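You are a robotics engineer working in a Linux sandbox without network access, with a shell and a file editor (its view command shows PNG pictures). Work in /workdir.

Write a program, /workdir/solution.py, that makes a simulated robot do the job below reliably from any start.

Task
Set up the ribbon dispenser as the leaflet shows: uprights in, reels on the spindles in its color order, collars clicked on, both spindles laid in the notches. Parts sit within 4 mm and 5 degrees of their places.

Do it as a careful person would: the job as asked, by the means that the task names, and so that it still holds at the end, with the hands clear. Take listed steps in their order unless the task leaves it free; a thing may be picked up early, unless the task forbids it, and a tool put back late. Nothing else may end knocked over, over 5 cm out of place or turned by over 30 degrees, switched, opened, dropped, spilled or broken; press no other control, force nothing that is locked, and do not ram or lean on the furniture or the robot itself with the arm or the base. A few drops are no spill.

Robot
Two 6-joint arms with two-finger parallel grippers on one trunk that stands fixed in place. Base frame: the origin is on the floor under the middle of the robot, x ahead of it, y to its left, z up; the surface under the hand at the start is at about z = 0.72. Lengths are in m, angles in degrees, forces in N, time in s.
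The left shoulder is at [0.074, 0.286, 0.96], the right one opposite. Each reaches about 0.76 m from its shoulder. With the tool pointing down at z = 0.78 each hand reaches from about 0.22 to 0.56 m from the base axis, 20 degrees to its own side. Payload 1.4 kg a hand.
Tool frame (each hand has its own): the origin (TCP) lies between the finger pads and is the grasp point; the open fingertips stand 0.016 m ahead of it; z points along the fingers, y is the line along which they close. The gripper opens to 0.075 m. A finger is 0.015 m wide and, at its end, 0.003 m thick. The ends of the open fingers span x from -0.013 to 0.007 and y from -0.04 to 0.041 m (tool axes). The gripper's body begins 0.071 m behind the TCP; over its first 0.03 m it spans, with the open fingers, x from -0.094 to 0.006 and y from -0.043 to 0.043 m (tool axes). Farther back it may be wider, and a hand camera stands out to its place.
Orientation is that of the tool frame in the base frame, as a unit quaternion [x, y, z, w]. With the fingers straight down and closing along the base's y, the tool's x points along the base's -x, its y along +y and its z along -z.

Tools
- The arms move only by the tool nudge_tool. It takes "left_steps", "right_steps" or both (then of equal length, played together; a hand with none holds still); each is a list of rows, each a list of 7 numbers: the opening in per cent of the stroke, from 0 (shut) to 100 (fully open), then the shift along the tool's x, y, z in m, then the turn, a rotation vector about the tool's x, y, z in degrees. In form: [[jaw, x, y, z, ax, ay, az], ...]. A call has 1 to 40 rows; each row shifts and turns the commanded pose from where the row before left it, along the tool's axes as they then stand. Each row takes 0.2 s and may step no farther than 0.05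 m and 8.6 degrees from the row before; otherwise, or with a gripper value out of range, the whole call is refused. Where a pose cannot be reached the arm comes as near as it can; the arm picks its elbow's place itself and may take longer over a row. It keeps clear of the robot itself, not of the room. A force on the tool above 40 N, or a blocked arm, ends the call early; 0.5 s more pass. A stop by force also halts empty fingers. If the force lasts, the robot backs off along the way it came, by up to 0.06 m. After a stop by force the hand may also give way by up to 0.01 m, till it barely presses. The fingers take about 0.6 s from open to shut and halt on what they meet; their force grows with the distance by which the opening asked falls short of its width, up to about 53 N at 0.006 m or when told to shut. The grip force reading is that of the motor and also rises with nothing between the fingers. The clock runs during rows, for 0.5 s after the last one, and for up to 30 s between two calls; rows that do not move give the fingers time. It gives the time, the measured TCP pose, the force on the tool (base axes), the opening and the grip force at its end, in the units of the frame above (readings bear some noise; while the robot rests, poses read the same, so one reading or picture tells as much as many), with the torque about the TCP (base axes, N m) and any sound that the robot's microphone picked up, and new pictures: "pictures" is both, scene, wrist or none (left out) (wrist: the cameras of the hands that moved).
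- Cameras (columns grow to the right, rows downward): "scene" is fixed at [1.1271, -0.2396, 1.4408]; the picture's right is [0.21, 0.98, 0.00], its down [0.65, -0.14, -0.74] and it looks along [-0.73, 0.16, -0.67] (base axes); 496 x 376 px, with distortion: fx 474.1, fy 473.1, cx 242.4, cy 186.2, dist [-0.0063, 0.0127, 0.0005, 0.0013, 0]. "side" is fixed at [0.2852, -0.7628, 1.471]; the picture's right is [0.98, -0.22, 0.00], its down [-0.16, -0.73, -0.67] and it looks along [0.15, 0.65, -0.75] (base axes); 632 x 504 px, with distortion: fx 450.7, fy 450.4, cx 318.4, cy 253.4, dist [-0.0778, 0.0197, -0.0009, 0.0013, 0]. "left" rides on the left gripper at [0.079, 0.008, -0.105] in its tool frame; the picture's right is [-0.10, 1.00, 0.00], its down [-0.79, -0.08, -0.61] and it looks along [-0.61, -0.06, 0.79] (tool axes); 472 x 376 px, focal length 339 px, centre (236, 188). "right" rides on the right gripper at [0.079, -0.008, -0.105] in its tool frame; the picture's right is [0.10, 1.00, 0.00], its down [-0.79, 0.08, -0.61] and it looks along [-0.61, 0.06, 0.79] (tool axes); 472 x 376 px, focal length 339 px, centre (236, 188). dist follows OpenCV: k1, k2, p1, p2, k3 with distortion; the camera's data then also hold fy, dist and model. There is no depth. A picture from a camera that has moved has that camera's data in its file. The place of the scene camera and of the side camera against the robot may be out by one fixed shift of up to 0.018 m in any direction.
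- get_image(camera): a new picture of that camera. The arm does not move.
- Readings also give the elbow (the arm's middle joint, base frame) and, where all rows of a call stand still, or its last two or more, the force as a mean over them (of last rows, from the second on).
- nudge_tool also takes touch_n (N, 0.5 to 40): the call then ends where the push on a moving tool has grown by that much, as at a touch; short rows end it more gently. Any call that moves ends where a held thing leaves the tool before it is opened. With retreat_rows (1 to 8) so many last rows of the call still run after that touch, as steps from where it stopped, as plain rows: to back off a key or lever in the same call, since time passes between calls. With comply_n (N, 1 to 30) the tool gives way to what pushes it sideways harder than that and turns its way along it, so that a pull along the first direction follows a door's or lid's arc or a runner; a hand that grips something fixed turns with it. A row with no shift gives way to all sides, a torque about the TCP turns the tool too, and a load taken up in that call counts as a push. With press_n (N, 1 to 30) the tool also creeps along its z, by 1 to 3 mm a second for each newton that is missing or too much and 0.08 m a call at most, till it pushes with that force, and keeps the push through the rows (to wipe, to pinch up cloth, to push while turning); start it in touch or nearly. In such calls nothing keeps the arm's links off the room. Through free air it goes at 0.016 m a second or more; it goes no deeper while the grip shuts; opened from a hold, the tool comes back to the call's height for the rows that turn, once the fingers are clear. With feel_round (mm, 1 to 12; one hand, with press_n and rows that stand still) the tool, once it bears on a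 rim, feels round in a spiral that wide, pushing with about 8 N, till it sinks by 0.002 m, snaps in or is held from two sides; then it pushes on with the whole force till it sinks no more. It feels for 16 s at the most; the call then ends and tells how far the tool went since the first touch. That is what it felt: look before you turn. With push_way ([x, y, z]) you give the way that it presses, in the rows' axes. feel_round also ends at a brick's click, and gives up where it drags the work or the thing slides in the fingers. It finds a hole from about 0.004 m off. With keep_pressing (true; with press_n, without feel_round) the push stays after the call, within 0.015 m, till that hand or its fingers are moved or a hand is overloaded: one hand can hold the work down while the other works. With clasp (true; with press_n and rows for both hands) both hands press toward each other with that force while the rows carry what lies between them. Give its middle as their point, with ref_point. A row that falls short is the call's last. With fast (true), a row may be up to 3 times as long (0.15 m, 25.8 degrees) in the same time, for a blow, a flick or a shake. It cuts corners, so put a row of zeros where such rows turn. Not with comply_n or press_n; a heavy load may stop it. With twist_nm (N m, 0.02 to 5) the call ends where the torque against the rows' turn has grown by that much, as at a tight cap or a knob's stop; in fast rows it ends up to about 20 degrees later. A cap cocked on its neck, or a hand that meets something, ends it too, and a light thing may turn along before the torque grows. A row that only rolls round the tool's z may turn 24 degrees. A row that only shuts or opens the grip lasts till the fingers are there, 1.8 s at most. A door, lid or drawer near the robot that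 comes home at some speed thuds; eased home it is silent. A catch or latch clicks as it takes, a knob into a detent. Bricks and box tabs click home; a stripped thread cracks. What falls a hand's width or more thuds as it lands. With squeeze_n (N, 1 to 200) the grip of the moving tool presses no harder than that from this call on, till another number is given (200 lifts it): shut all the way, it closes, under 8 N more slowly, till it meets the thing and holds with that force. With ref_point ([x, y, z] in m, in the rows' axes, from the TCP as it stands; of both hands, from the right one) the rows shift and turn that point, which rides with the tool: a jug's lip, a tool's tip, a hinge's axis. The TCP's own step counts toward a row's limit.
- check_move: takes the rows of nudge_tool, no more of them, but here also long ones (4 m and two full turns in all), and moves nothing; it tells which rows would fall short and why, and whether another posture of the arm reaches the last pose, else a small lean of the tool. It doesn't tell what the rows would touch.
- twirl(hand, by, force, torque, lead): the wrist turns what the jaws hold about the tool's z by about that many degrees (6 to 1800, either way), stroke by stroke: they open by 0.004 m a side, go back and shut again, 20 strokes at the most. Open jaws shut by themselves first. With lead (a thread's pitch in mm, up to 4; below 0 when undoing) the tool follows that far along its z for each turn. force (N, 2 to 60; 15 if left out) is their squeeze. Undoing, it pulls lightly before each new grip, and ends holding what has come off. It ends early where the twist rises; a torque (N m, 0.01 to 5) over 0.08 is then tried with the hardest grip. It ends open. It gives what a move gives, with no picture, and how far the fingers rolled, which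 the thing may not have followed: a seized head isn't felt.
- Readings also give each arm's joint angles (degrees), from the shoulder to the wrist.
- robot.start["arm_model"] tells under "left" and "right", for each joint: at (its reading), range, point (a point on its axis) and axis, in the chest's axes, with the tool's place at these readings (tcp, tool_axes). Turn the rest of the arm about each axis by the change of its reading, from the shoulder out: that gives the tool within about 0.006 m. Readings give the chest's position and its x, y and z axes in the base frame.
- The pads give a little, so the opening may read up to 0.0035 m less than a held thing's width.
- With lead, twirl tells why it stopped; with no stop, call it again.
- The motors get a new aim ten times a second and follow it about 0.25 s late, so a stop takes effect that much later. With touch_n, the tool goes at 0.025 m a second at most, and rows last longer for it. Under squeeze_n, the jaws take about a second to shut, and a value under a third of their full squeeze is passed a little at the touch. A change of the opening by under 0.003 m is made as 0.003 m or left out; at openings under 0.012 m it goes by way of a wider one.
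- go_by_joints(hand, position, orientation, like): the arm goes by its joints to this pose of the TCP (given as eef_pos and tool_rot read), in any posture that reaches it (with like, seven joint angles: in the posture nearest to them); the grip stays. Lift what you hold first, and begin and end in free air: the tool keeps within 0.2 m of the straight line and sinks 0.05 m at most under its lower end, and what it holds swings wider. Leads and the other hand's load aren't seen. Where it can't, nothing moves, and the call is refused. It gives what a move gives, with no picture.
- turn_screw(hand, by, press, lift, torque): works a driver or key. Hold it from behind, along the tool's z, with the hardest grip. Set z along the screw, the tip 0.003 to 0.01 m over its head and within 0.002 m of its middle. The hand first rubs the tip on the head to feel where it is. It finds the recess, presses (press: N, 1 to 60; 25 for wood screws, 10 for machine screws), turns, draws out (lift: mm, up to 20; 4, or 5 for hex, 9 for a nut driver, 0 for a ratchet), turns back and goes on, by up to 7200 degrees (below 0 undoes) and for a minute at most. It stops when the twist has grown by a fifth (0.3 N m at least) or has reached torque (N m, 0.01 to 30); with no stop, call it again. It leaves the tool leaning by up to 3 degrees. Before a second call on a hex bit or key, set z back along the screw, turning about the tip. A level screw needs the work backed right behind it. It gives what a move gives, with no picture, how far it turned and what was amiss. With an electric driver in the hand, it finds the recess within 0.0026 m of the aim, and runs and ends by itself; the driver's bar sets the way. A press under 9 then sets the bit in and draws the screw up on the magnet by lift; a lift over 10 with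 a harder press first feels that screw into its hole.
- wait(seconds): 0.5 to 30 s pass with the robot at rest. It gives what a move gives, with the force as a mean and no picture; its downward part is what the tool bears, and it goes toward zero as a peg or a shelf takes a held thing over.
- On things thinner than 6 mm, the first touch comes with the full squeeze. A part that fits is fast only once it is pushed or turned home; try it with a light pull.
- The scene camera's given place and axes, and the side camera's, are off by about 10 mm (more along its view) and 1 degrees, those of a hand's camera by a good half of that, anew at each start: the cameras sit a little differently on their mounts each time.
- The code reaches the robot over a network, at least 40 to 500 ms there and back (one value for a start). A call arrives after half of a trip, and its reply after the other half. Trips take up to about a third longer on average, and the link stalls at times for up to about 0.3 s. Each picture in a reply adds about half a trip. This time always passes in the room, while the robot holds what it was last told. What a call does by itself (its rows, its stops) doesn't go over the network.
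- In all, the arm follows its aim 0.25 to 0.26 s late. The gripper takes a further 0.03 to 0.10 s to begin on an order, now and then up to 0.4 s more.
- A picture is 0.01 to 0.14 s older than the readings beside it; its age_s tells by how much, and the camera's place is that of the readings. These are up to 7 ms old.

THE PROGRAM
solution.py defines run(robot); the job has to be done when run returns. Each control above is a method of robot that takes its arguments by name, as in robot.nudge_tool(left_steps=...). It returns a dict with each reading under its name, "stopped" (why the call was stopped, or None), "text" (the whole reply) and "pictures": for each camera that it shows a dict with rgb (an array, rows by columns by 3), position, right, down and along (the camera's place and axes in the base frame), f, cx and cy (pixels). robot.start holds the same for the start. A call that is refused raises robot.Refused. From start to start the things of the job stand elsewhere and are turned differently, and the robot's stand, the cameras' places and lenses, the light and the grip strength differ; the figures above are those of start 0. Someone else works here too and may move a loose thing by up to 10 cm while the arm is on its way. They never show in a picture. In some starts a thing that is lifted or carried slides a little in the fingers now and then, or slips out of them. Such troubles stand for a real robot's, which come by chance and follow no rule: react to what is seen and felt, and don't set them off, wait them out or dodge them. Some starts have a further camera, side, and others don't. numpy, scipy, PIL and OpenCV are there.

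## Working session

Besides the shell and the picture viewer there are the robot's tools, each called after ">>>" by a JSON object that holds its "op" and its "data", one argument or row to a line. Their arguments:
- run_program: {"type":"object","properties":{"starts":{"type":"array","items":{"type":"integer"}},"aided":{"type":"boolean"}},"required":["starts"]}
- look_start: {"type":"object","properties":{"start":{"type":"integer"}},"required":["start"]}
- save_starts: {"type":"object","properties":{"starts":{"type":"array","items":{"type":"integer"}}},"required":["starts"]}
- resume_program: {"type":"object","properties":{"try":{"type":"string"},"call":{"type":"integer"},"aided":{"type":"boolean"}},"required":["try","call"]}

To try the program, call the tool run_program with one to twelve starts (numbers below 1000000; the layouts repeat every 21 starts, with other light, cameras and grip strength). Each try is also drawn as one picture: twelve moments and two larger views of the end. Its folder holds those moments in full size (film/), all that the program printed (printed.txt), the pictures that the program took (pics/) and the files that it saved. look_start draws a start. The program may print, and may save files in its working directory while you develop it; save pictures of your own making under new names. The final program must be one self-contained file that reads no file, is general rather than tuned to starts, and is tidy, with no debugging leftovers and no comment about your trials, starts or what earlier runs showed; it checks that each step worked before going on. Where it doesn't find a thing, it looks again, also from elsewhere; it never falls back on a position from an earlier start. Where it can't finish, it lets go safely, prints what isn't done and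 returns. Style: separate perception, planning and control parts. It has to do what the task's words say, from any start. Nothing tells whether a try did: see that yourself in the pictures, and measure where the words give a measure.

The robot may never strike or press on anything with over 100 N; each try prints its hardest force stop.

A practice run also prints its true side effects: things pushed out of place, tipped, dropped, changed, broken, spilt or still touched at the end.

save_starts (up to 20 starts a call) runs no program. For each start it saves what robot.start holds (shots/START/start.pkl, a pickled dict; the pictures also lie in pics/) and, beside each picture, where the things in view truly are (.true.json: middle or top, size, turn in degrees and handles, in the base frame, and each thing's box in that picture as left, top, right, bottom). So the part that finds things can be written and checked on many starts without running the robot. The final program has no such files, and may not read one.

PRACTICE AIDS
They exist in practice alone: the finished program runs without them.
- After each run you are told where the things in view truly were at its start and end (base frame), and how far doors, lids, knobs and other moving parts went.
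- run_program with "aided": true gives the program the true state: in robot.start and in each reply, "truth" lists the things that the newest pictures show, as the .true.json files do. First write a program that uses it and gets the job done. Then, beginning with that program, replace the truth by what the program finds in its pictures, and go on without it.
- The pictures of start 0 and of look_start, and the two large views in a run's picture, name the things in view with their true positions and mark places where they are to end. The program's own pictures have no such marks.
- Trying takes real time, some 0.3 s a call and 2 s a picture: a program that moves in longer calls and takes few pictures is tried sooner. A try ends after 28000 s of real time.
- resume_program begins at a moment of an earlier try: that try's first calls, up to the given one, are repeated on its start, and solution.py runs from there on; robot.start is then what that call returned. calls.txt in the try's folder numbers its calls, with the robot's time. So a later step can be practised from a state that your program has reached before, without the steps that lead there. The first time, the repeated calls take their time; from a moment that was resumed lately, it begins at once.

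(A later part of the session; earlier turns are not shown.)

```bash
cd /workdir && cat src/f_plan.py
```

```text
# ======================================================================================================================
# Planning
# ======================================================================================================================

TRAVEL_ROOM = 0.02
GRASP_GAP = 8.5 * MM
GOOD_ENOUGH = -0.6
PARKED = np.array([-12, -12, 88, 72, 90, 0]) * DEG
# Postures from which the two hand cameras together see all of the table that the arms reach.
SURVEY = np.array([[-45, -20, 115, 80, 50, 70], [-10, 5, 85, 80, 70, 90], [30, 25, 60, 75, 50, 100],
                   [65, 5, 80, 80, 130, -35], [40, 35, 50, 50, 120, -100], [40, -35, 130, 65, 135, -100],
                   [-20, -10, 95, 70, 95, -100]]) * DEG
# About how far the hand moves for a radian of each joint.
JOINT_LEVERS = np.array([0.4, 0.4, 0.35, 0.22, 0.17, 0.09])


class Clearance:
    """Tells how much room an arm has in given postures; alone, neither its load nor the other arm counts."""

    def __init__(self, world, arm, opening, ignored=(), alone=False):
        self.model, self.room = arm.model, world.room
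        balls = arm.model.balls(opening)
        on_tool, fingers = balls[:, 0] == 6, (balls[:, 0] == 6) & (balls[:, 3] > -0.03)
        balls[:, 4] += np.where(on_tool, np.where(fingers, 0, 2 * MM), 8 * MM)
        held = [thing for thing in world.things if thing.rests_on(arm)]
        for thing in () if alone else held:
            skin = transform(inverse(arm.pose()) @ thing.pose(), thing.shape.skin[::1 + len(held) // 4])
            balls = np.r_[balls, np.c_[np.full(len(skin), 6), skin, np.full(len(skin), 2 * MM)]]
        self.balls = balls
        self.own_pairs = (balls[:, 0] == 6) & ((balls[:, 4] > 0.02) | (np.arange(len(balls)) % 12 == 0)), balls[:, 0] <= 2
        self.table_bonus = np.where(np.pad(fingers, (0, len(balls) - len(fingers))), 4 * MM, 0)
        self.bodies = [(thing.middle(), thing.shape.radius, thing.solids()) for thing in world.things
                       if thing not in held and thing not in ignored]
        other = world.other(arm)
        other_balls = other.model.balls(other.stance.opening)
        other_balls = np.r_[other_balls[other_balls[:, 4] > 0.02], other_balls[other_balls[:, 4] <= 0.02][::3]]
        other_frames, _ = other.true_frames(PARKED if alone else other.stance.posture, 0.0)
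        self.other = place_balls(other_frames, other_balls), other_balls[:, 4] + 0.012

    def __call__(self, postures):
        parts = [self.measure(postures[first:first + 200]) for first in range(0, len(postures), 200)]
        return np.concatenate(parts + [np.zeros(0)])

    def measure(self, postures):
        centres, radii = place_balls(self.model.frames(postures), self.balls), self.balls[:, 4]
        distances = np.minimum(self.room.distance(centres), centres[..., 2] - TABLE + self.table_bonus)
        reach = radii + TRAVEL_ROOM + 5 * MM
        for middle, radius, solids in self.bodies:
            near = cdist(centres.reshape(-1, 3), [middle]).reshape(distances.shape) < radius + reach
            beyond = centres[near] @ solids[..., :3].reshape(-1, 3).T + solids[..., 3].ravel()
            distances[near] = np.minimum(distances[near], beyond.reshape(-1, *solids.shape[:2]).max(2).min(1))
        other, other_radii = self.other
        near = np.all((centres > other.min(axis=0) - 0.13) & (centres < other.max(axis=0) + 0.13), axis=-1)
        distances[near] = np.minimum(distances[near], (cdist(centres[near], other) - other_radii).min(axis=1))
        tool, links = self.own_pairs
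        own = norm(centres[:, tool][:, :, None] - centres[:, links][:, None]).min(axis=(1, 2)) - 0.06
        return np.minimum(np.minimum((distances - radii)[:, self.balls[:, 0] >= 2].min(axis=1), own), TRAVEL_ROOM + 5 * MM)


class Goal:
    """Where a part is to go: a pose on a parent or in the room.

    The part's point `lead` meets the parent when it is `entry` above its place, where it has to be within `tolerance`;
    it has found its way in when it has sunk by `started`. It is then pressed home with `forces`, one after the other.
    To let go, the fingers open by `gap` a side; the part then slides down by `slide` to its seat, where it keeps the
    given `play`. The grasp is best if pitched by `pitch`. A part that `snaps` takes a firm push at the end.
    """

    def __init__(self, parent, local, entry=0.01, lead=0 * Z, tolerance=0.8 * MM, started=4.5 * MM, forces=(0,),
                 gap=GRASP_GAP, slide=0.0, play=spread(0.2, 0.2), pitch=None, snaps=False):
        self.parent, self.local, self.entry, self.lead, self.tolerance = parent, local, entry, lead, tolerance
        self.started, self.forces, self.gap, self.play, self.pitch = started, forces, gap, play, pitch
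        self.seat, self.snaps = local @ shift(-slide * Z), snaps

    def pose(self):
        return self.parent.pose() @ self.local if self.parent else self.local

    def height_of(self, thing):
        return transform(thing.pose(), self.lead)[2] - transform(self.pose(), self.lead)[2]

    def holds(self, thing):
        """Whether a part has been seen to sit in this goal."""
        middle = shift(thing.shape.middle)
        offset = twist_between(self.seat @ middle, thing.local @ middle)
        return (thing.known() and thing.confirmed and thing.parent is self.parent
                and np.all(np.abs(offset[:5]) < (spread(2, 2.5) + 1.5 * self.play)[:5]))

    def liking(self, grasps):
        pitches = np.arctan2(grasps[:, 0, 2], -grasps[:, 2, 2])[:, None]
        return 0.0 if self.pitch is None else -((pitches - self.pitch) / (60 * DEG)) ** 2


def slot_goal(base, end):
    local = shift([end * SLOT_OFFSET, 0, BASE_HEIGHT - TENON_HEIGHT]) @ turn(Z, np.pi / 2)
    return Goal(base, local, TENON_HEIGHT, forces=(5, 14), play=spread([0.4, 0.3, 0.4], [0.6, 0.3, 0.3]), pitch=0.0)


def stand_goal(stand):
    return Goal(stand, IN_STAND, STUB_LENGTH, tolerance=1.2 * MM, started=6.5 * MM, forces=(3,), play=spread(0.3, 0.15))


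def rod_goal(spindle, level):
    """A reel's place on a standing spindle, over so many others. The hand takes it down till it has not far to fall."""
    seat = ROD_START + level * REEL_HEIGHT
    lowest = np.clip(SPINDLE_LENGTH - 0.07, seat + 3 * MM, seat + 0.062)
    return Goal(spindle, shift(lowest * Z), SPINDLE_LENGTH - lowest, tolerance=2 * MM, started=6.5 * MM,
                slide=lowest - seat, play=spread([1.7, 1.7, 0.7], 0.3), pitch=35 * DEG)


def collar_goal(spindle):
    return Goal(spindle, shift(ROD_END * Z), SPINDLE_LENGTH - ROD_END, tolerance=1 * MM, started=6 * MM,
                forces=(4,), play=spread([0.3, 0.3, 1.0], 0.5), pitch=15 * DEG, snaps=True)


def notch_goal(base, row):
    """A spindle's place in the notches on one side (row) of the base's long axis, with its head toward the base's -x."""
    middle = (STUB_LENGTH + ROD_END + COLLAR_HEIGHT) / 2
    floor = BASE_HEIGHT - TENON_HEIGHT + UPRIGHT_HEIGHT - NOTCH_DEPTH
    local = shift([0, row * NOTCH_OFFSET, floor + PIN_RADIUS]) @ turn(Y, np.pi / 2) @ shift(-middle * Z)
    return Goal(base, local, 0.033, middle * Z, started=9 * MM, forces=(4,), play=spread([0.6, 0.6, 1.2], 0.4),
                gap=4 * MM)


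def free_seats(world, thing):
    """The goals that a part of this kind could sit in, and that no other part has taken."""
    base, kind = world.all("base")[0], thing.shape.kind
    standing = [spindle for spindle in world.all("spindle") if spindle.parent in world.all("stand")]
    if FULL_SPINDLE_GRIP in thing.grips:
        goals = [notch_goal(base, row) for row in (1, -1)] + [stand_goal(stand) for stand in world.all("stand")]
    else:
        goals = {"upright": [slot_goal(base, end) for end in (1, -1)],
                 "spindle": [stand_goal(stand) for stand in world.all("stand")],
                 "reel": [rod_goal(spindle, len(world.on(spindle))) for spindle in standing],
                 "collar": [collar_goal(spindle) for spindle in standing]}.get(kind, [])
    return [goal for goal in goals if goal.parent.known()
            and all(norm(other.local[:3, 3] - goal.seat[:3, 3]) > 0.015 for other in world.on(goal.parent))]


def way_out(tools, distance):
    """Tool poses drawn back from a grasp: along the fingers and upward."""
    return shift(unit(0.6 * Z - tools[..., :3, 2]) * distance) @ tools


def leeway(arm, postures):
    return np.minimum(arm.model.leeway(postures), arm.model.leeway(postures - arm.zero_errors()))


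def rate(arm, clearance, stations, strict):
    """How well an arm can take each tool pose of stations[0] and those that go with it; minus infinity if not at all.
    Unless strict, the margins may be used up."""
    least_spare, least_room = (0.0, 1.5 * MM) if strict else (-3.5 * DEG, -2 * MM)
    postures = np.array([arm.model.solve(tools) for tools in stations])
    spare = leeway(arm, postures).min(axis=0)
    room = np.where(spare > least_spare, 1.0, -1.0)
    for station in postures:
        left = room > least_room
        room[left] = np.minimum(room[left], clearance(station[left]))
    twisted = np.sum(((np.nan_to_num(postures[0][..., 4:]) - [np.pi / 2, 0]) / [70 * DEG, 150 * DEG]) ** 2, axis=-1)
    score = -(1 - np.minimum(spare / (18 * DEG), 1)) ** 2 - 2 * (1 - np.minimum(room / (6 * MM), 1)) ** 2 - 0.3 * twisted
    return np.where(room > least_room, score, -np.inf)


def rate_grasps(world, arm, thing, goal, grip, grasps=None, strict=True):
    """Scores of holding a part at a goal, to take it from there or to put it there, by grasp and symmetry."""
    tools = goal.pose() @ thing.shape.symmetries @ (grip.grasps if grasps is None else grasps)[:, None]
    load = [other for other in world.things if other.rests_on(thing)]
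    clearance = Clearance(world, arm, grip.opening(goal.gap), load, alone=True)
    stations = [tools, way_out(tools, 0.03), way_out(tools, 0.06), shift((goal.entry + 0.02) * Z) @ tools]
    return rate(arm, clearance, stations, strict) - grip.drawback / 2


def rate_holds(world, thing, goal=None):
    """The scores of all grasps of a part at a goal, or where it is, by arm and grip."""
    goal = goal or Goal(None, thing.pose(), entry=0.02)
    return {(arm, grip): rate_grasps(world, arm, thing, goal, grip) for arm in world.arms for grip in thing.grips}


def best_of(holds):
    return max(scores.max() for scores in holds.values())


class Move:
    """One carry of a part: by which arm, in which grip and grasp, turned by which symmetry, and to which goal."""

    def __init__(self, thing=None, goal=None, arm=None, grip=None, scores=np.full((1, 1), -np.inf)):
        self.thing, self.goal, self.arm, self.grip, self.score = thing, goal, arm, grip, scores.max()
        if self:
            grasp, symmetry = np.unravel_index(scores.argmax(), scores.shape)
            self.grasp, self.symmetry = grip.grasps[grasp], thing.shape.symmetries[symmetry]

    def __bool__(self):
        return bool(np.isfinite(self.score))

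    def __gt__(self, other):
        return self.score > other.score

    def tool(self):
        """The tool's pose as it takes hold."""
        return self.thing.pose() @ self.symmetry @ self.grasp


def best_carry(world, thing, holds, goal):
    """The best carry between a goal and the place whose holds have been rated."""
    best = Move()
    for (arm, grip), scores in holds.items():
        usable, ends = scores.max(axis=1) > best.score, np.full((len(scores), 1), -np.inf)
        if usable.any():
            ends[usable, 0] = rate_grasps(world, arm, thing, goal, grip, grip.grasps[usable]).max(axis=1)
            best = max(best, Move(thing, goal, arm, grip, scores + ends))
    return best


def plan_carry(world, thing, goal, failures):
    """The next carry that brings a part toward a goal: straight there, or to a stopover where it is grasped anew.
    After failures, the choice is varied."""
    dice = np.random.default_rng(failures)
    starts = {key: scores - dice.random((len(scores), 1)) * 0.3 * max(failures - 1, 0)
              for key, scores in rate_holds(world, thing).items()}

    def liked(holds):
        return {(arm, grip): scores + goal.liking(grip.grasps) for (arm, grip), scores in holds.items()}

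    best = best_carry(world, thing, liked(starts), goal)
    if best.score > GOOD_ENOUGH or best_of(starts) == -np.inf:
        return best
    ends = liked(rate_holds(world, thing, goal))
    for stopover in stopovers(world, thing):
        if best.score >= best_of(starts) + best_of(ends) + GOOD_ENOUGH - 0.15:
            break
        first = best_carry(world, thing, starts, stopover)
        if first.score + GOOD_ENOUGH > best.score:
            first.score += best_carry(world, thing, ends, stopover).score + GOOD_ENOUGH
            best = max(best, first)
    return best


def plan_fetch(world, thing):
    """A carry of a part to a free place where it is easy to reach."""
    starts, best = rate_holds(world, thing), Move()
    for place in free_places(world, thing):
        if best.score >= best_of(starts) + GOOD_ENOUGH:
            break
        if norm(place.pose()[:2, 3] - thing.pose()[:2, 3]) > 0.1:
            best = max(best, best_carry(world, thing, starts, place))
    return best


def plan_drag(world, disc):
    """A straight slide over the table that brings a reel or a collar to where it can be grasped."""
    hook, room, best = hook_grip(disc.shape), table_room(world, disc), Move()
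    starts = {arm: rate_grasps(world, arm, disc, Goal(None, disc.pose()), hook) for arm in world.arms}
    for way in SPINS[:, :3, 0]:
        for distance in np.arange(0.015, 0.16, 0.015):
            goal = Goal(None, shift(distance * way) @ disc.pose(), entry=0.02)
            if least_room(room, transform(goal.pose(), disc.shape.skin)) < 5 * MM or -12 * distance < best.score:
                break
            gain = best_of(rate_holds(world, disc, goal)) - 12 * distance
            for arm, scores in starts.items():
                if scores.max() + gain > best.score:
                    best = max(best, Move(disc, goal, arm, hook, scores + rate_grasps(world, arm, disc, goal, hook) + gain))
    return best


def plan_move(world, thing, goal, failures):
    """The next move that brings a part toward a goal, or (None) within easy reach. A part that cannot be grasped is
    dragged nearer, or else a loose part in front of it is taken away."""
    move = plan_carry(world, thing, goal, failures) if goal else plan_fetch(world, thing)
    if not move and thing.shape.kind in ("reel", "collar") and thing.parent is None:
        move = plan_drag(world, thing)
    shoulder = min((arm.model.root for arm in world.arms), key=lambda root: norm(root - thing.middle()))
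    front = thing.middle() + 0.06 * unit((shoulder - thing.middle()) * [1, 1, 0])
    for other in sorted(world.things, key=lambda other: norm(other.middle() - front)):
        if not move and other is not thing and lies_loose(other) and norm(other.middle() - front) < 0.14:
            move = plan_fetch(world, other)
    if not move:
        raise Failure(f"the {thing.name} cannot be brought to its place")
    return move


def hard_to_reach(world):
    """The loose parts that no hand could grasp well once the uprights stand in the base, the nearest first."""
    future = copy.deepcopy(world)
    for upright, end in zip(future.all("upright"), (1, -1)):
        goal = slot_goal(future.all("base")[0], end)
        upright.place(goal.seat, goal.play, goal.parent)
    return sorted((thing for thing, later in zip(world.kit, future.kit)
                   if lies_loose(thing) and best_of(rate_holds(future, later)) < 2 * GOOD_ENOUGH),
                  key=lambda thing: thing.middle()[0])


def lying_pose(thing, point, yaw):
    """The pose of a part that lies on the table with its middle over a point."""
    pose = shift([point[0], point[1], TABLE]) @ turn(Z, yaw)
    if FULL_SPINDLE_GRIP in thing.grips:
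        return pose @ shift((REEL_RADIUS - REEL_BORE + ROD_RADIUS) * Z) @ turn(Y, np.pi / 2) @ shift(-SPINDLE.middle)
    return pose @ ON_ITS_SIDE if thing.shape is SPINDLE else pose


def table_room(world, ignored):
    """For each cell of the table, how far it is from the nearest part and from where the table is not bare."""
    cells = world.room.floor
    room = ndimage.distance_transform_edt(world.room.bare) * Room.CELL
    for thing in world.things:
        if not thing.rests_on(ignored):
            solids = thing.solids()
            level = np.dstack([cells[..., :2], np.full(cells.shape[:2], thing.middle()[2]), np.ones(cells.shape[:2])])
            room = np.minimum(room, np.einsum("xyk,sfk->xysf", level, solids).max(axis=3).min(axis=2))
    return room


def least_room(room, points):
    return ndimage.map_coordinates(room, (points - Room.CORNER)[:, :2].T / Room.CELL, order=1).min()


def free_places(world, thing):
    """Free places on the table where a part can be set down, those that both arms reach well first."""
    cells, room = world.room.floor, table_room(world, thing)
    reaches = np.array([norm(cells[..., :2] - arm.model.root[:2]) for arm in world.arms])
    merit = 3 * np.minimum(room, thing.shape.radius + 0.02) - np.abs(reaches - 0.4).max(axis=0)
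    merit[(room < thing.grips[0].width / 2 + 0.012) | (world.room.work_area == 0)] = -np.inf
    skin = np.concatenate([transform(inverse(thing.pose()) @ part.pose(), part.shape.skin)
                           for part in world.things if part.rests_on(thing)])
    for _ in range(14):
        point = cells[np.unravel_index(merit.argmax(), merit.shape)]
        if not np.isfinite(merit.max()):
            return
        merit[norm(cells - point) < 0.05] = -np.inf
        for yaw in degrees_from(0, 330, 30) if thing.shape is SPINDLE else [0.0]:
            pose = lying_pose(thing, point, yaw)
            if least_room(room, transform(pose, skin)) > 0.01:
                yield Goal(None, pose)


def stopovers(world, thing):
    """Where a part can be put down for a while."""
    return free_seats(world, thing) if thing.shape is UPRIGHT else free_places(world, thing)


def plan_route(world, arm, goal, opening):
    """Postures by which an arm gets from where it is to a goal posture, touching nothing."""
    model, clearance = arm.model, Clearance(world, arm, opening)
    start = model.solve(arm.pose())
    ends = np.array([start if np.isfinite(start).all() else arm.stance.posture + arm.zero_errors(), goal])
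    end_room = clearance(ends) - 1.5 * MM

    def free(postures):
        away = cdist(postures * JOINT_LEVERS, ends * JOINT_LEVERS)
        return clearance(postures) >= np.minimum((end_room + 0.15 * away).min(axis=1), TRAVEL_ROOM)

    def passable(first, second):
        return free(np.linspace(first, second, int(norm((second - first) * JOINT_LEVERS) / 0.01) + 3)[1:-1]).all()

    if passable(*ends):
        return ends
    dice = np.random.default_rng(0)
    raised = np.concatenate([model.solve(shift(height * Z) @ model.tool(ends)) for height in (0.04, 0.09, 0.15, 0.22)]
                            + [model.solve(way_out(model.tool(ends), distance)) for distance in (0.04, 0.1)]
                            + [ends - np.array([0, angle, 0, 0, 0, 0]) for angle in degrees_from(10, 40, 15)])
    for count, scatter in ((40, 12 * DEG), (150, 28 * DEG)):
        shares = np.clip(dice.random((count, 1)) + 0.25 * dice.standard_normal((count, 6)), 0, 1)
        nodes = ends[0] + shares * (ends[1] - ends[0]) + scatter * dice.standard_normal((count, 6))
        nodes[:, 1] -= dice.random(count) * 35 * DEG
        nodes = np.r_[raised, nodes]
        nodes = nodes[leeway(arm, nodes) > 0]
        nodes = np.r_[ends, nodes[free(nodes)]]
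        lengths = cdist(nodes * JOINT_LEVERS, nodes * JOINT_LEVERS) + 0.02
        checked = np.zeros(lengths.shape, bool)
        for _ in range(6 * count):
            previous = dijkstra(lengths, indices=1, return_predecessors=True)[1]
            route = [0]
            while route[-1] not in (1, -9999):
                route.append(previous[route[-1]])
            if route[-1] != 1:
                break
            for a, b in zip(route, route[1:]):
                if not checked[a, b] and not passable(nodes[a], nodes[b]):
                    lengths[a, b] = lengths[b, a] = 0
                    break
                checked[a, b] = checked[b, a] = True
            else:
                return nodes[route]
    raise NoWay(f"the {arm.hand} arm finds no free way")


def plan_look(world, arm, point, distance, elevation, across=0 * Z, subjects=()):
    """A tool pose from which a hand's camera sees a point from about this distance and elevation, and at right angles
    to the direction `across`; None if there is none."""
    dice, count = np.random.default_rng(0), 4000
    bearing = np.arctan2(*(point - arm.model.root)[[1, 0]])
    tools = (turn(Z, bearing) @ turn(Y, dice.uniform(95, 205, count) * DEG) @ turn(X, dice.uniform(-65, 65, count) * DEG)
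             @ turn(Z, dice.uniform(-110, 110, count) * DEG))
    ranges = distance * np.exp(dice.uniform(-0.1, 0.9, count))
    sights = tools[:, :3, :3] @ arm.mount[:3, :3] @ unit(np.array([0, -0.27, 1]))
    eyes = point - sights * ranges[:, None]
    tools[:, :3, 3] = eyes - tools[:, :3, :3] @ arm.mount[:3, 3]
    postures = arm.model.solve(tools)
    costs = np.abs(np.log(ranges / distance)) + ((np.arcsin(-sights[:, 2]) - elevation) / (35 * DEG)) ** 2
    costs += 2 * (sights @ across) ** 2 + 0.3 * norm((postures - arm.stance.posture) * JOINT_LEVERS)
    order = np.argsort(np.where(leeway(arm, postures) > 5 * DEG, costs, np.inf))[:300]
    clearance = Clearance(world, arm, STROKE)
    (centres, radii), watched = clearance.other, world.around(*subjects)
    for index in order[leeway(arm, postures[order]) > 5 * DEG]:
        line = np.linspace(eyes[index], point - 0.06 * sights[index], 12)
        if (clearance(postures[[index]])[0] > TRAVEL_ROOM and (cdist(line, centres) > radii).all()
                and not hidden(eyes[index], point[None], world.screens(eyes[index], point, 0.0, watched))[0]):
            return tools[index]
    return None
```

```bash
cd /workdir && cat src/g_control.py src/dev.py; cat src/d_world.py
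```

```text
# ======================================================================================================================
# Control
# ======================================================================================================================

class Hand:
    """Drives one arm and its gripper. Poses are true ones; trim is what the command adds to them against friction."""

    STIFFNESS = np.array([100, 100, 100, 50, 20, 20])

    def __init__(self, robot, world, arm):
        self.robot, self.world, self.arm = robot, world, arm
        self.command, self.opening, self.trim = arm.stance.tool, STROKE, np.eye(4)
        self.snaps = 0

    def hold_still(self):
        """Make the present pose the commanded one, so that the command is known."""
        tool, posture = self.arm.stance.tool, self.arm.stance.posture
        self.world.read(self.robot.go_by_joints(hand=self.arm.hand, position=tool[:3, 3].tolist(),
                                                orientation=Rotation.from_matrix(tool[:3, :3]).as_quat().tolist(),
                                                like=np.insert(posture / DEG, 2, 0).tolist()))
        self.command = tool

    def send(self, poses, look=False, **options):
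        """Command one pose a row, as the motors would read it; returns the hand camera's view if it is to look."""
        rows = []
        for pose in poses + poses[-1:] * look:
            step, self.command = twist_between(self.command, pose), pose
            rows.append([100 * self.opening / STROKE] + (step / spread(1 / MM, 1)).tolist())
        for first in range(0, len(rows), 40):
            pictures = "wrist" if look and first + 40 >= len(rows) else "none"
            reply = self.robot.nudge_tool(**{self.arm.hand + "_steps": rows[first:first + 40]}, pictures=pictures, **options)
            views = self.world.read(reply)
            self.snaps += any(line.startswith("heard") and ("snap" in line or "click" in line)
                              for line in reply["text"].splitlines())
            if reply["stopped"] or "out of reach" in reply["text"]:
                self.command, self.trim = self.arm.stance.tool, np.eye(4)
                raise Failure(f"the {self.arm.hand} hand was stopped" if reply["stopped"] else "a pose was out of reach")
            self.check_grip()
        return views[0] if look else None

    def grips(self, thing):
        return abs(self.arm.stance.opening - thing.grip.width + 1.5 * MM) < 4.5 * MM

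    def check_grip(self):
        for thing in self.world.on(self.arm):
            if not self.grips(thing):
                raise Failure(f"the {thing.name} is not between the fingers")

    def follow(self, path, step, look):
        """Go along a dense path of poses, gently off and on, by at most `step` a row."""
        turned = np.arccos(np.clip((np.sum(path[1:, :3, :3] * path[:-1, :3, :3], axis=(1, 2)) - 1) / 2, -1, 1))
        effort = np.maximum(norm(np.diff(path[:, :3, 3], axis=0)), turned * 0.27) / step
        effort = np.r_[0, np.cumsum(effort + 1e-9)]
        count = np.arange(int(effort[-1]) + (3 if effort[-1] > 1 else 1)) + 1
        speeds = np.minimum(np.minimum(count / 2, count[::-1] / 3), 1)
        poses = []
        for place in np.interp(np.cumsum(speeds) / speeds.sum() * effort[-1], effort, np.arange(len(path))):
            index = min(int(place), len(path) - 2)
            poses.append(path[index] @ from_twist((place - index) * twist_between(path[index], path[index + 1])))
        return self.send(poses, look)

    def travel(self, tool, opening=None, look=False):
        """Go to a pose by a way that touches nothing."""
        model, opening = self.arm.model, self.opening if opening is None else opening
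        route = plan_route(self.world, self.arm, model.solve(tool, np.inf), max(opening, self.arm.stance.opening))
        postures = np.concatenate([np.linspace(a, b, 30) for a, b in zip(route, route[1:])])
        first = np.nan_to_num(model.solve(self.command) - route[0])
        postures += np.linspace(first, self.arm.reading_for(tool) - route[-1], len(postures))
        self.opening, self.trim = opening, np.eye(4)
        return self.follow(np.r_[[self.command], model.tool(postures)], 0.03, look)

    def command_for(self, tool, force=None):
        """The command that holds the tool at a pose while it pushes with a force."""
        posture = self.arm.reading_for(tool @ self.trim, self.arm.stance.slack)
        if force is not None:
            frames = self.arm.model.frames(posture)
            axes = np.einsum("jab,jb->ja", frames[:6, :3, :3], self.arm.model.axes)
            posture = posture + np.cross(axes, frames[6, :3, 3] - frames[:6, :3, 3]) @ force / self.STIFFNESS
        return self.arm.model.tool(posture)

    def glide(self, tool, step=0.012, look=False, force=None):
        """Go straight to a pose."""
        return self.follow(np.array([self.command, self.command_for(tool, force)]), step, look)

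    def learn(self, tool, point):
        """Trim the command by what a point of the tool lacks of its place in a pose; returns how much that was."""
        lever = shift(point)
        error = twist_between(self.arm.pose() @ lever, tool @ lever)
        trim = twist_between(lever, self.trim @ lever) + error * [0.7, 0.7, 0.7, 0.5, 0.5, 0.5]
        self.trim = lever @ from_twist(np.clip(trim, -spread(10, 2), spread(10, 2))) @ inverse(lever)
        return norm(error[:3])

    def settle(self, tool, point=0 * Z, tolerance=1 * MM, tries=4):
        """Go straight to a pose, and correct till a point of the tool is in its place."""
        for _ in range(tries):
            self.glide(tool)
            if self.learn(tool, point) < tolerance:
                return

    def press(self, tool, force):
        """Push straight down toward a pose, and trim the command by how far the tool has strayed sideways."""
        self.glide(tool, 0.007, force=-force * Z)
        self.learn(shift((self.arm.pose() - tool)[2, 3] * Z) @ tool, 0 * Z)

    def set_opening(self, opening, squeeze=200, look=False):
        self.opening = opening
        return self.send([self.command] * 2, look, squeeze_n=squeeze)

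    def back_off(self, tool):
        """Go straight to a pose, if it is within reach."""
        if leeway(self.arm, self.arm.model.solve(tool)) > -3 * DEG:
            self.trim = np.eye(4)
            self.glide(tool)

    def park(self):
        if norm((self.arm.stance.posture - PARKED) * JOINT_LEVERS) > 0.04:
            self.travel(self.arm.model.tool(PARKED))




# ---- dev hooks ----
import pickle, time, traceback, os
np.set_printoptions(precision=1, suppress=True, linewidth=200)
LOG = open(os.environ.get('DEVLOG', 'dev.txt'), 'w', buffering=1)
def log(*a): print(*a, file=LOG)
class Spy:
    def __init__(s, robot):
        s.r = robot; s.start = robot.start; s.Refused = robot.Refused; s.n = 0; s.truth = robot.start.get('truth'); s.t0 = time.time(); s.spent = 0
        s.f = open(os.environ.get('DEVPKL', 'calls.pkl'), 'wb'); s.dump('start', {}, robot.start)
    def dump(s, name, k, r):
        r = dict(r); r['pictures'] = {c: dict(p, rgb=cv2.imencode('.png', p['rgb'], [cv2.IMWRITE_PNG_COMPRESSION, 1])[1]) for c, p in (r.get('pictures') or {}).items()}
        pickle.dump((name, k, r), s.f); s.f.flush()
    def __getattr__(s, name):
        def call(**k):
            t = time.time(); r = getattr(s.r, name)(**k); s.spent += time.time() - t; s.n += 1; s.dump(name, k, r); s.truth = r.get('truth', s.truth)
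            h = k.get('hand') or ('left' if 'left_steps' in k else 'right')
            if 'clock' in r:
                known = ('left', 'right', 'chest', 'clock', 'truth')
                extra = [l for l in r['text'].split('\n') if l and not l.startswith(known)]
                log('#%d' % s.n, 't%.0f' % r['clock'], h[0], name[:2], len(k.get(h + '_steps', ())), np.array(r[h + '_eef_pos']) * 1e3, 'F', np.array(r[h + '_ft_force']), 'w%.1f' % (r[h + '_width'] * 1e3), 'g%.0f' % r[h + '_grip_force'], 'PIC' if r.get('pictures') else '', *[e[:200] for e in extra])
            else: log('#%d' % s.n, name, k)
            return r
        return call
SPY = None
def wrap(cls, name, after=None, before=None):
    f = getattr(cls, name) if cls else globals()[name]
    def g(*a, **k):
        if before: before(*a, **k)
        t = time.time(); r = f(*a, **k)
        if after: after(r, time.time() - t, *a, **k)
        return r
    if cls: setattr(cls, name, g)
    else: globals()[name] = g
FITS = []; OVER = open(os.environ.get('DEVFIT', 'fits.pkl'), 'wb')
wrap(World, 'fit', lambda r, dt, *a: FITS.append(r[0]))
TR = []
wrap(None, 'trace_spindle', lambda r, dt, *a: TR.append(r[1]))
wrap(Overview, 'evidence', lambda r, dt, o, t: log('  EVID', t.name, t.middle() * 1e3, '%.2f' % r, true_error(t)))
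wrap(Lookout, 'make_sure_of', None, lambda l, t: log('SURE?', t.name, t.misses, t.confirmed))
wrap(Thing, 'lose', None, lambda t: log('LOST', t.name))
wrap(Worker, 'bring', lambda r, dt, w, t, g: log('DONE', t.name, twist_between(g.seat @ shift(t.shape.middle), t.local @ shift(t.shape.middle)) / spread(1, 1)))
def true_error(thing):
    c = [t for t in SPY.truth or [] if t['name'].endswith(thing.shape.kind)]
    if not c: return ''
    t = min(c, key=lambda t: norm(t['centre'] - thing.middle())); d = (thing.middle() - t['centre']) * 1e3
    return 'err%s tilt%d/%.0f' % (d, t['tilt'], angle_between(thing.pose()[:3, 2], Z) / DEG) if norm(d) < 40 else ''
def _tb(w, view, thing, *a): FITS.clear(); TR.clear(); thing._was = thing.middle(), thing.pose()
def _ta(r, dt, w, view, thing, slacks=()):
    if r is None: return
    if TR: return log('    trace', thing.name, r, '%.2f' % TR[-1], 'moved', (thing.middle() - thing._was[0]) * 1e3, true_error(thing))
    f = max(FITS, key=lambda f: f.share)
    pickle.dump((getattr(view, 'n', -1), getattr(view, 'cam', ''), thing.name, r, f.pixels), OVER); OVER.flush()
    mv = (thing.middle() - thing._was[0]) * 1e3
    if len(slacks) != 1 or not r or norm(mv) > 2: log('    see', thing.name, r, ' '.join('%.2f(%.1f)' % (f.share, f.surprise()) for f in FITS), 'n%d' % f.amount, 'moved', mv, '%.1fd' % (angle_between(thing.pose()[:3, 2], thing._was[1][:3, 2]) / DEG), true_error(thing))
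wrap(World, 'track', _ta, _tb)
def _rd(r, dt, w, reply):
    for v, c in zip(r, reply.get('pictures') or {}): v.n, v.cam = SPY.n, c
wrap(World, 'read', _rd)
def pitch_of(g): return np.arctan2(g[0, 2], -g[2, 2]) / DEG
wrap(None, 'plan_move', lambda m, dt, w, thing, goal, *a: log('  PLAN', m.thing.name, 'w%.0f' % (m.grip.width * 1e3), 'at', m.thing.middle() * 1e3, '%.2f' % m.score, '%.1fs' % dt, *((m.arm.hand, 'pitch %.0f' % pitch_of(m.grasp), 'h%.0f' % (m.grasp[2, 3] * 1e3), 'direct' if m.goal is goal else m.goal.pose()[:3, 3] * 1e3) if m.arm else ())))
wrap(None, 'plan_route', lambda r, dt, *a: log('  route', len(r), '%.1fs' % dt, r[-1] / DEG) if dt > 1 or len(r) > 4 else 0)
wrap(Hand, 'learn', None, lambda h, tool, p: log('      lack', (transform(tool, p) - transform(h.arm.pose(), p)) * 1e3))
def print(*a, file=None, _p=print):
    if file or a[0] != 'Setback:': _p(*a, file=file)
    if file is None: _p('PRINT', *a, file=LOG)
_run = globals().get('run')
def run(robot):
    global SPY
    SPY = Spy(robot)
    try: (globals().get('main') or _run)(SPY)
    except Exception: log("\n".join(l for l in traceback.format_exc().splitlines()[-16:] if "^^" not in l)); print('CRASH', traceback.format_exc().splitlines()[-1])
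    log('END calls', SPY.n, 'real %.0f' % (time.time() - SPY.t0), 'in calls %.0f' % SPY.spent)
wrap(Goal, 'height_of', lambda r, dt, g, t: log('  HEIGHT', t.name, (transform(t.pose(), g.lead) - transform(g.pose(), g.lead) - g.entry * Z) * 1e3))
# ======================================================================================================================
# Perception: what is known of the room
# ======================================================================================================================

class Room:
    """The space that is taken by the robot's trunk and by whatever stands on the table and is not of the kit. Where the
    table has not been seen to be bare, the space over it counts as taken up to the height TALLEST. The work area is
    that in which the kit was laid out."""

    CELL, TALLEST, NEAREST_EDGE, FARTHEST_EDGE = 0.01, 0.29, 0.24, 0.35
    CORNER = np.array([-0.1, -0.85, TABLE])
    CELLS = (115, 171, 50)

    def __init__(self):
        self.points = self.CORNER + self.CELL * np.stack(np.indices(self.CELLS, np.float32), axis=-1)
        self.floor = self.points[:, :, 0]
        self.work_area = np.zeros(self.CELLS[:2], np.uint8)
        self.set_bare(np.zeros(self.CELLS[:2], bool))

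    def set_bare(self, bare, base=None):
        """Take in where the table is bare. What is as wide as a leaflet behind the base is the kit's, and leans back."""
        ahead, aside = self.floor[..., 0], self.floor[0, :, 1]
        edge = np.where(bare, ahead, np.inf).min(axis=0)
        covered = ~bare & (ahead > np.where(edge < self.FARTHEST_EDGE, edge, 0).clip(min=self.NEAREST_EDGE))
        heights = covered * self.TALLEST
        if base is not None:
            fronts = ndimage.grey_opening(np.where(covered & (ahead > base[0]), ahead, 2).min(axis=0), 25)
            behind = np.abs(aside - base[1]).argmin()
            runs, _ = ndimage.label(np.abs(fronts - fronts[behind]) < 0.035)
            leaflet = runs == runs[behind]
            if abs(leaflet.sum() * self.CELL - LEAFLET_WIDTH) < 0.07:
                heights[:, leaflet] = np.clip((ahead - fronts + self.CELL) * LEAFLET_SLOPE, 0, self.TALLEST)[:, leaflet]
        taken = self.points[..., 2] - TABLE + 1e-6 < heights[..., None]
        depth = np.where(taken, 0.5 - ndimage.distance_transform_edt(taken), ndimage.distance_transform_edt(~taken) - 0.5)
        self.bare, self.distances = bare & (heights == 0), depth * self.CELL
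        for low, high in TRUNK:
            outside = np.maximum(np.maximum(low - self.points, self.points - high), 0)
            self.distances = np.minimum(self.distances, norm(outside))

    def set_work_area(self, points):
        cells = np.rint((points - self.CORNER)[:, 1::-1] / self.CELL).astype(np.int32)
        cv2.fillConvexPoly(self.work_area, cv2.convexHull(cells), 1)

    def distance(self, points):
        cells = np.moveaxis((points - self.CORNER) / self.CELL, -1, 0)
        return ndimage.map_coordinates(self.distances, cells, order=1, mode="nearest")


class World:
    """The arms, the cameras and the parts, kept up to date from readings and pictures."""

    # The share of a part's edges that has to be found for it to count as seen.
    LEAST_SHARE = {"reel": 0.62, "base": 0.62, "stand": 0.6, "upright": 0.5, "collar": 0.55, "spindle": 0.55}

    def __init__(self, start):
        self.estimate = Estimate()
        self.arms = [Arm(hand, start, self.estimate) for hand in HANDS]
        self.fixed_cameras = {name: Placed(self.estimate, given_pose(picture), spread(12, 1.2))
                              for name, picture in start["pictures"].items() if name not in HANDS}
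        self.room, self.table_tones = Room(), {}
        shapes = (BASE, STAND, STAND, UPRIGHT, UPRIGHT, COLLAR, COLLAR, SPINDLE, SPINDLE)
        self.reels = {colour: Thing(self.estimate, colour + " reel", WHITE_REEL if colour == "white" else REEL)
                      for colour in LABEL_TINTS}
        self.kit = list(self.reels.values()) + [Thing(self.estimate, shape.kind, shape) for shape in shapes]
        self.rack = Thing(self.estimate, "rack", RACK)

    @property
    def things(self):
        """All whose places are known."""
        return [thing for thing in self.kit + [self.rack] if thing.known()]

    def all(self, kind):
        return [thing for thing in self.kit if thing.shape.kind == kind]

    def lost(self):
        return [thing for thing in self.kit if thing.lost]

    def on(self, parent):
        return [thing for thing in self.kit if thing.parent is parent and not thing.lost]

    def place_rack(self):
        """Uprights that stand side by side stand in their rack."""
        first, second = self.all("upright")
        if first.known() and second.known() and abs(norm(first.middle() - second.middle()) - RACK_PITCH) < 0.01:
            self.rack.place(shift((second.middle() - first.middle()) / 2 - RACK_FLOOR * Z) @ first.pose(), spread(1, 1))

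    def other(self, arm):
        return self.arms[arm is self.arms[0]]

    def read(self, reply):
        """Take in a reply's readings; returns its pictures as views."""
        if "left_eef_pos" in reply:
            for arm in self.arms:
                arm.read(reply)
        cameras = {**self.fixed_cameras, **dict(zip(HANDS, self.arms))}
        return [View(picture, cameras[name], self.arms) for name, picture in (reply.get("pictures") or {}).items()]

    def screens(self, eye, point, radius, but=()):
        """The solids of the parts that may stand between an eye and a ball."""
        sight, solids = point - eye, [np.zeros((0, 14, 4))]
        for thing in self.things:
            way = thing.middle() - eye
            along = np.clip(way @ sight / (sight @ sight), 0, 1)
            if thing not in but and norm(way - along * sight) < thing.shape.radius + along * radius:
                solids.append(thing.solids())
        return np.concatenate(solids)

    def fit(self, view, thing, slack=0.0):
        """Fit a part to a view, near where it is expected; slack is a covariance by which it may have moved."""
        pose, camera = thing.pose(), view.pose()
        jacobian = adjoint(inverse(pose)) @ (thing.jacobian() - view.jacobian())
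        screens = self.screens(camera[:3, 3], thing.middle(), thing.shape.radius, [thing]) @ camera
        cov = jacobian @ self.estimate.cov @ jacobian.T + slack
        return EdgeFit(view, thing.shape, inverse(camera) @ pose, cov, screens), jacobian

    def take_fit(self, reel, fit):
        """Update from a fit of a reel that was made without regard to where the reel was expected."""
        step, noise = fit.measurement()
        residual = twist_between(inverse(fit.view.pose()) @ reel.pose(), fit.prior @ from_twist(step))
        jacobian = adjoint(inverse(reel.pose())) @ (reel.jacobian() - fit.view.jacobian())
        noise = noise + np.diag(spread(1, [1, 1, 90]) ** 2)
        if residual @ np.linalg.solve(jacobian @ self.estimate.cov @ jacobian.T + noise, residual) < 6 ** 2:
            self.estimate.update(jacobian, residual, noise)

    def recall(self, view):
        """Get ready to work on an earlier view, in which its arm had another drift."""
        if view.stance:
            view.camera.fade_drift(0.2)

    def track(self, view, thing, slacks=()):
        """Update a part from a view. True if it shows there, False if it should but does not, None if it can't."""
        middle = transform(inverse(view.pose()), thing.middle())
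        if angle_between(middle, Z) - np.arcsin(min(1.0, thing.shape.radius / norm(middle))) > 42 * DEG:
            return None
        seen = (self.track_stripe if lies_bare(thing) else self.track_edges)(view, thing, slacks)
        if seen is not None:
            thing.misses, thing.confirmed = 0 if seen else thing.misses + 1, thing.confirmed or seen
        return seen

    def track_stripe(self, view, spindle, slacks):
        pose, share = trace_spindle([view], spindle.pose(), slacks[-1]) if slacks and view.stance else (None, None)
        if share is None:
            return None
        if share >= self.LEAST_SHARE["spindle"]:
            spindle.place(pose, spindle.sigmas)
        return bool(share >= self.LEAST_SHARE["spindle"])

    def track_edges(self, view, thing, slacks):
        fit, jacobian = self.fit(view, thing)
        if fit.amount < 22:
            return None
        least, moved = self.LEAST_SHARE[thing.shape.kind], 0.0
        for slack in slacks:
            expected = fit.surprise() < 4
            if fit.share < 0.85 or not expected:
                wider, _ = self.fit(view, thing, slack)
                if wider.amount >= 22 and wider.share > fit.share + (0.1 if expected else -0.02):
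                    fit, moved = wider, slack
        if fit.share < least or fit.surprise() > 6:
            return False
        thing.loosen(moved)
        self.estimate.update(jacobian, *fit.measurement())
        return True

    def around(self, *things):
        """The given parts, those that they rest on and those that rest on them."""
        return [other for other in self.things
                if any(other.rests_on(thing) or thing.rests_on(other) for thing in things if thing)]

    def shake(self, spindle):
        """Reels sit loosely on a spindle: after a move they lie anew on it, and it in the one that a hand holds."""
        reels = [reel for reel in self.on(spindle) if reel.shape.kind == "reel"]
        for reel in reels:
            reel.place(shift(reel.local[2, 3] * Z), spread([2, 2, 1], 0.7), spindle)
        if reels and spindle.parent in self.arms:
            spindle.loosen(slack_about(spindle, spindle.parent.pose(), 2, 1.5))

    def slacks(self, thing):
        """The ways in which a part may have moved unseen, from the lesser to the greater."""
        if thing.parent in self.arms:
            return [slack_about(thing, thing.parent.pose(), [mm, 0.2, mm], [0.5, 1.5 * mm, 0.5]) for mm in (1.5, 5)]
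        if thing.parent:
            sigmas = [thing.sigmas, 3 * thing.sigmas] + [thing.sigmas + spread(3, 2)] * (not thing.confirmed)
            return [np.diag(np.square(sigma)) for sigma in sigmas]
        return [table_slack(thing, 3, 2), table_slack(thing, 12, 8)]

    def watch(self, view, *subjects):
        """Update the world from a view: first from the parts that serve as landmarks, then from the subjects, what they
        rest on and what rests on them. Tells whether the last subject showed, or something on it. A hand's camera sees
        a flat or thin part that it holds edge on, and so can't tell how it lies."""
        eye, watched, sightings = view.pose()[:3, 3], self.around(*subjects), set()
        for thing in sorted(self.things, key=lambda thing: norm(thing.middle() - eye)):
            if thing.shape.kind in ("reel", "base", "stand") and thing.parent is None and thing not in watched:
                self.track(view, thing, [table_slack(thing, 3, 2)])
        for thing in sorted(watched, key=lambda thing: sum(thing.rests_on(other) for other in watched + self.arms)):
            if not (thing.parent is view.camera and thing.shape in (UPRIGHT, SPINDLE)):
                seen = self.track(view, thing, self.slacks(thing))
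                sightings |= {seen} if subjects and thing.rests_on(subjects[-1]) else set()
        return max(sightings - {None}, default=None)


def lies_loose(thing):
    return thing.shape.kind in ("reel", "collar", "spindle") and thing.parent is None


def lies_bare(thing):
    return thing.grips is SPINDLE.grips and thing.parent is None


def slack_about(thing, frame, mm, degrees):
    """The covariance, in a part's frame, of a motion that is given in another frame."""
    lever = adjoint(inverse(thing.pose()) @ frame)
    return lever @ np.diag(spread(mm, degrees) ** 2) @ lever.T


def table_slack(thing, mm, degrees):
    """The covariance of a part that may have slid on the table."""
    return slack_about(thing, shift(thing.middle()), [mm, mm, 0], [0, 0, degrees])
```

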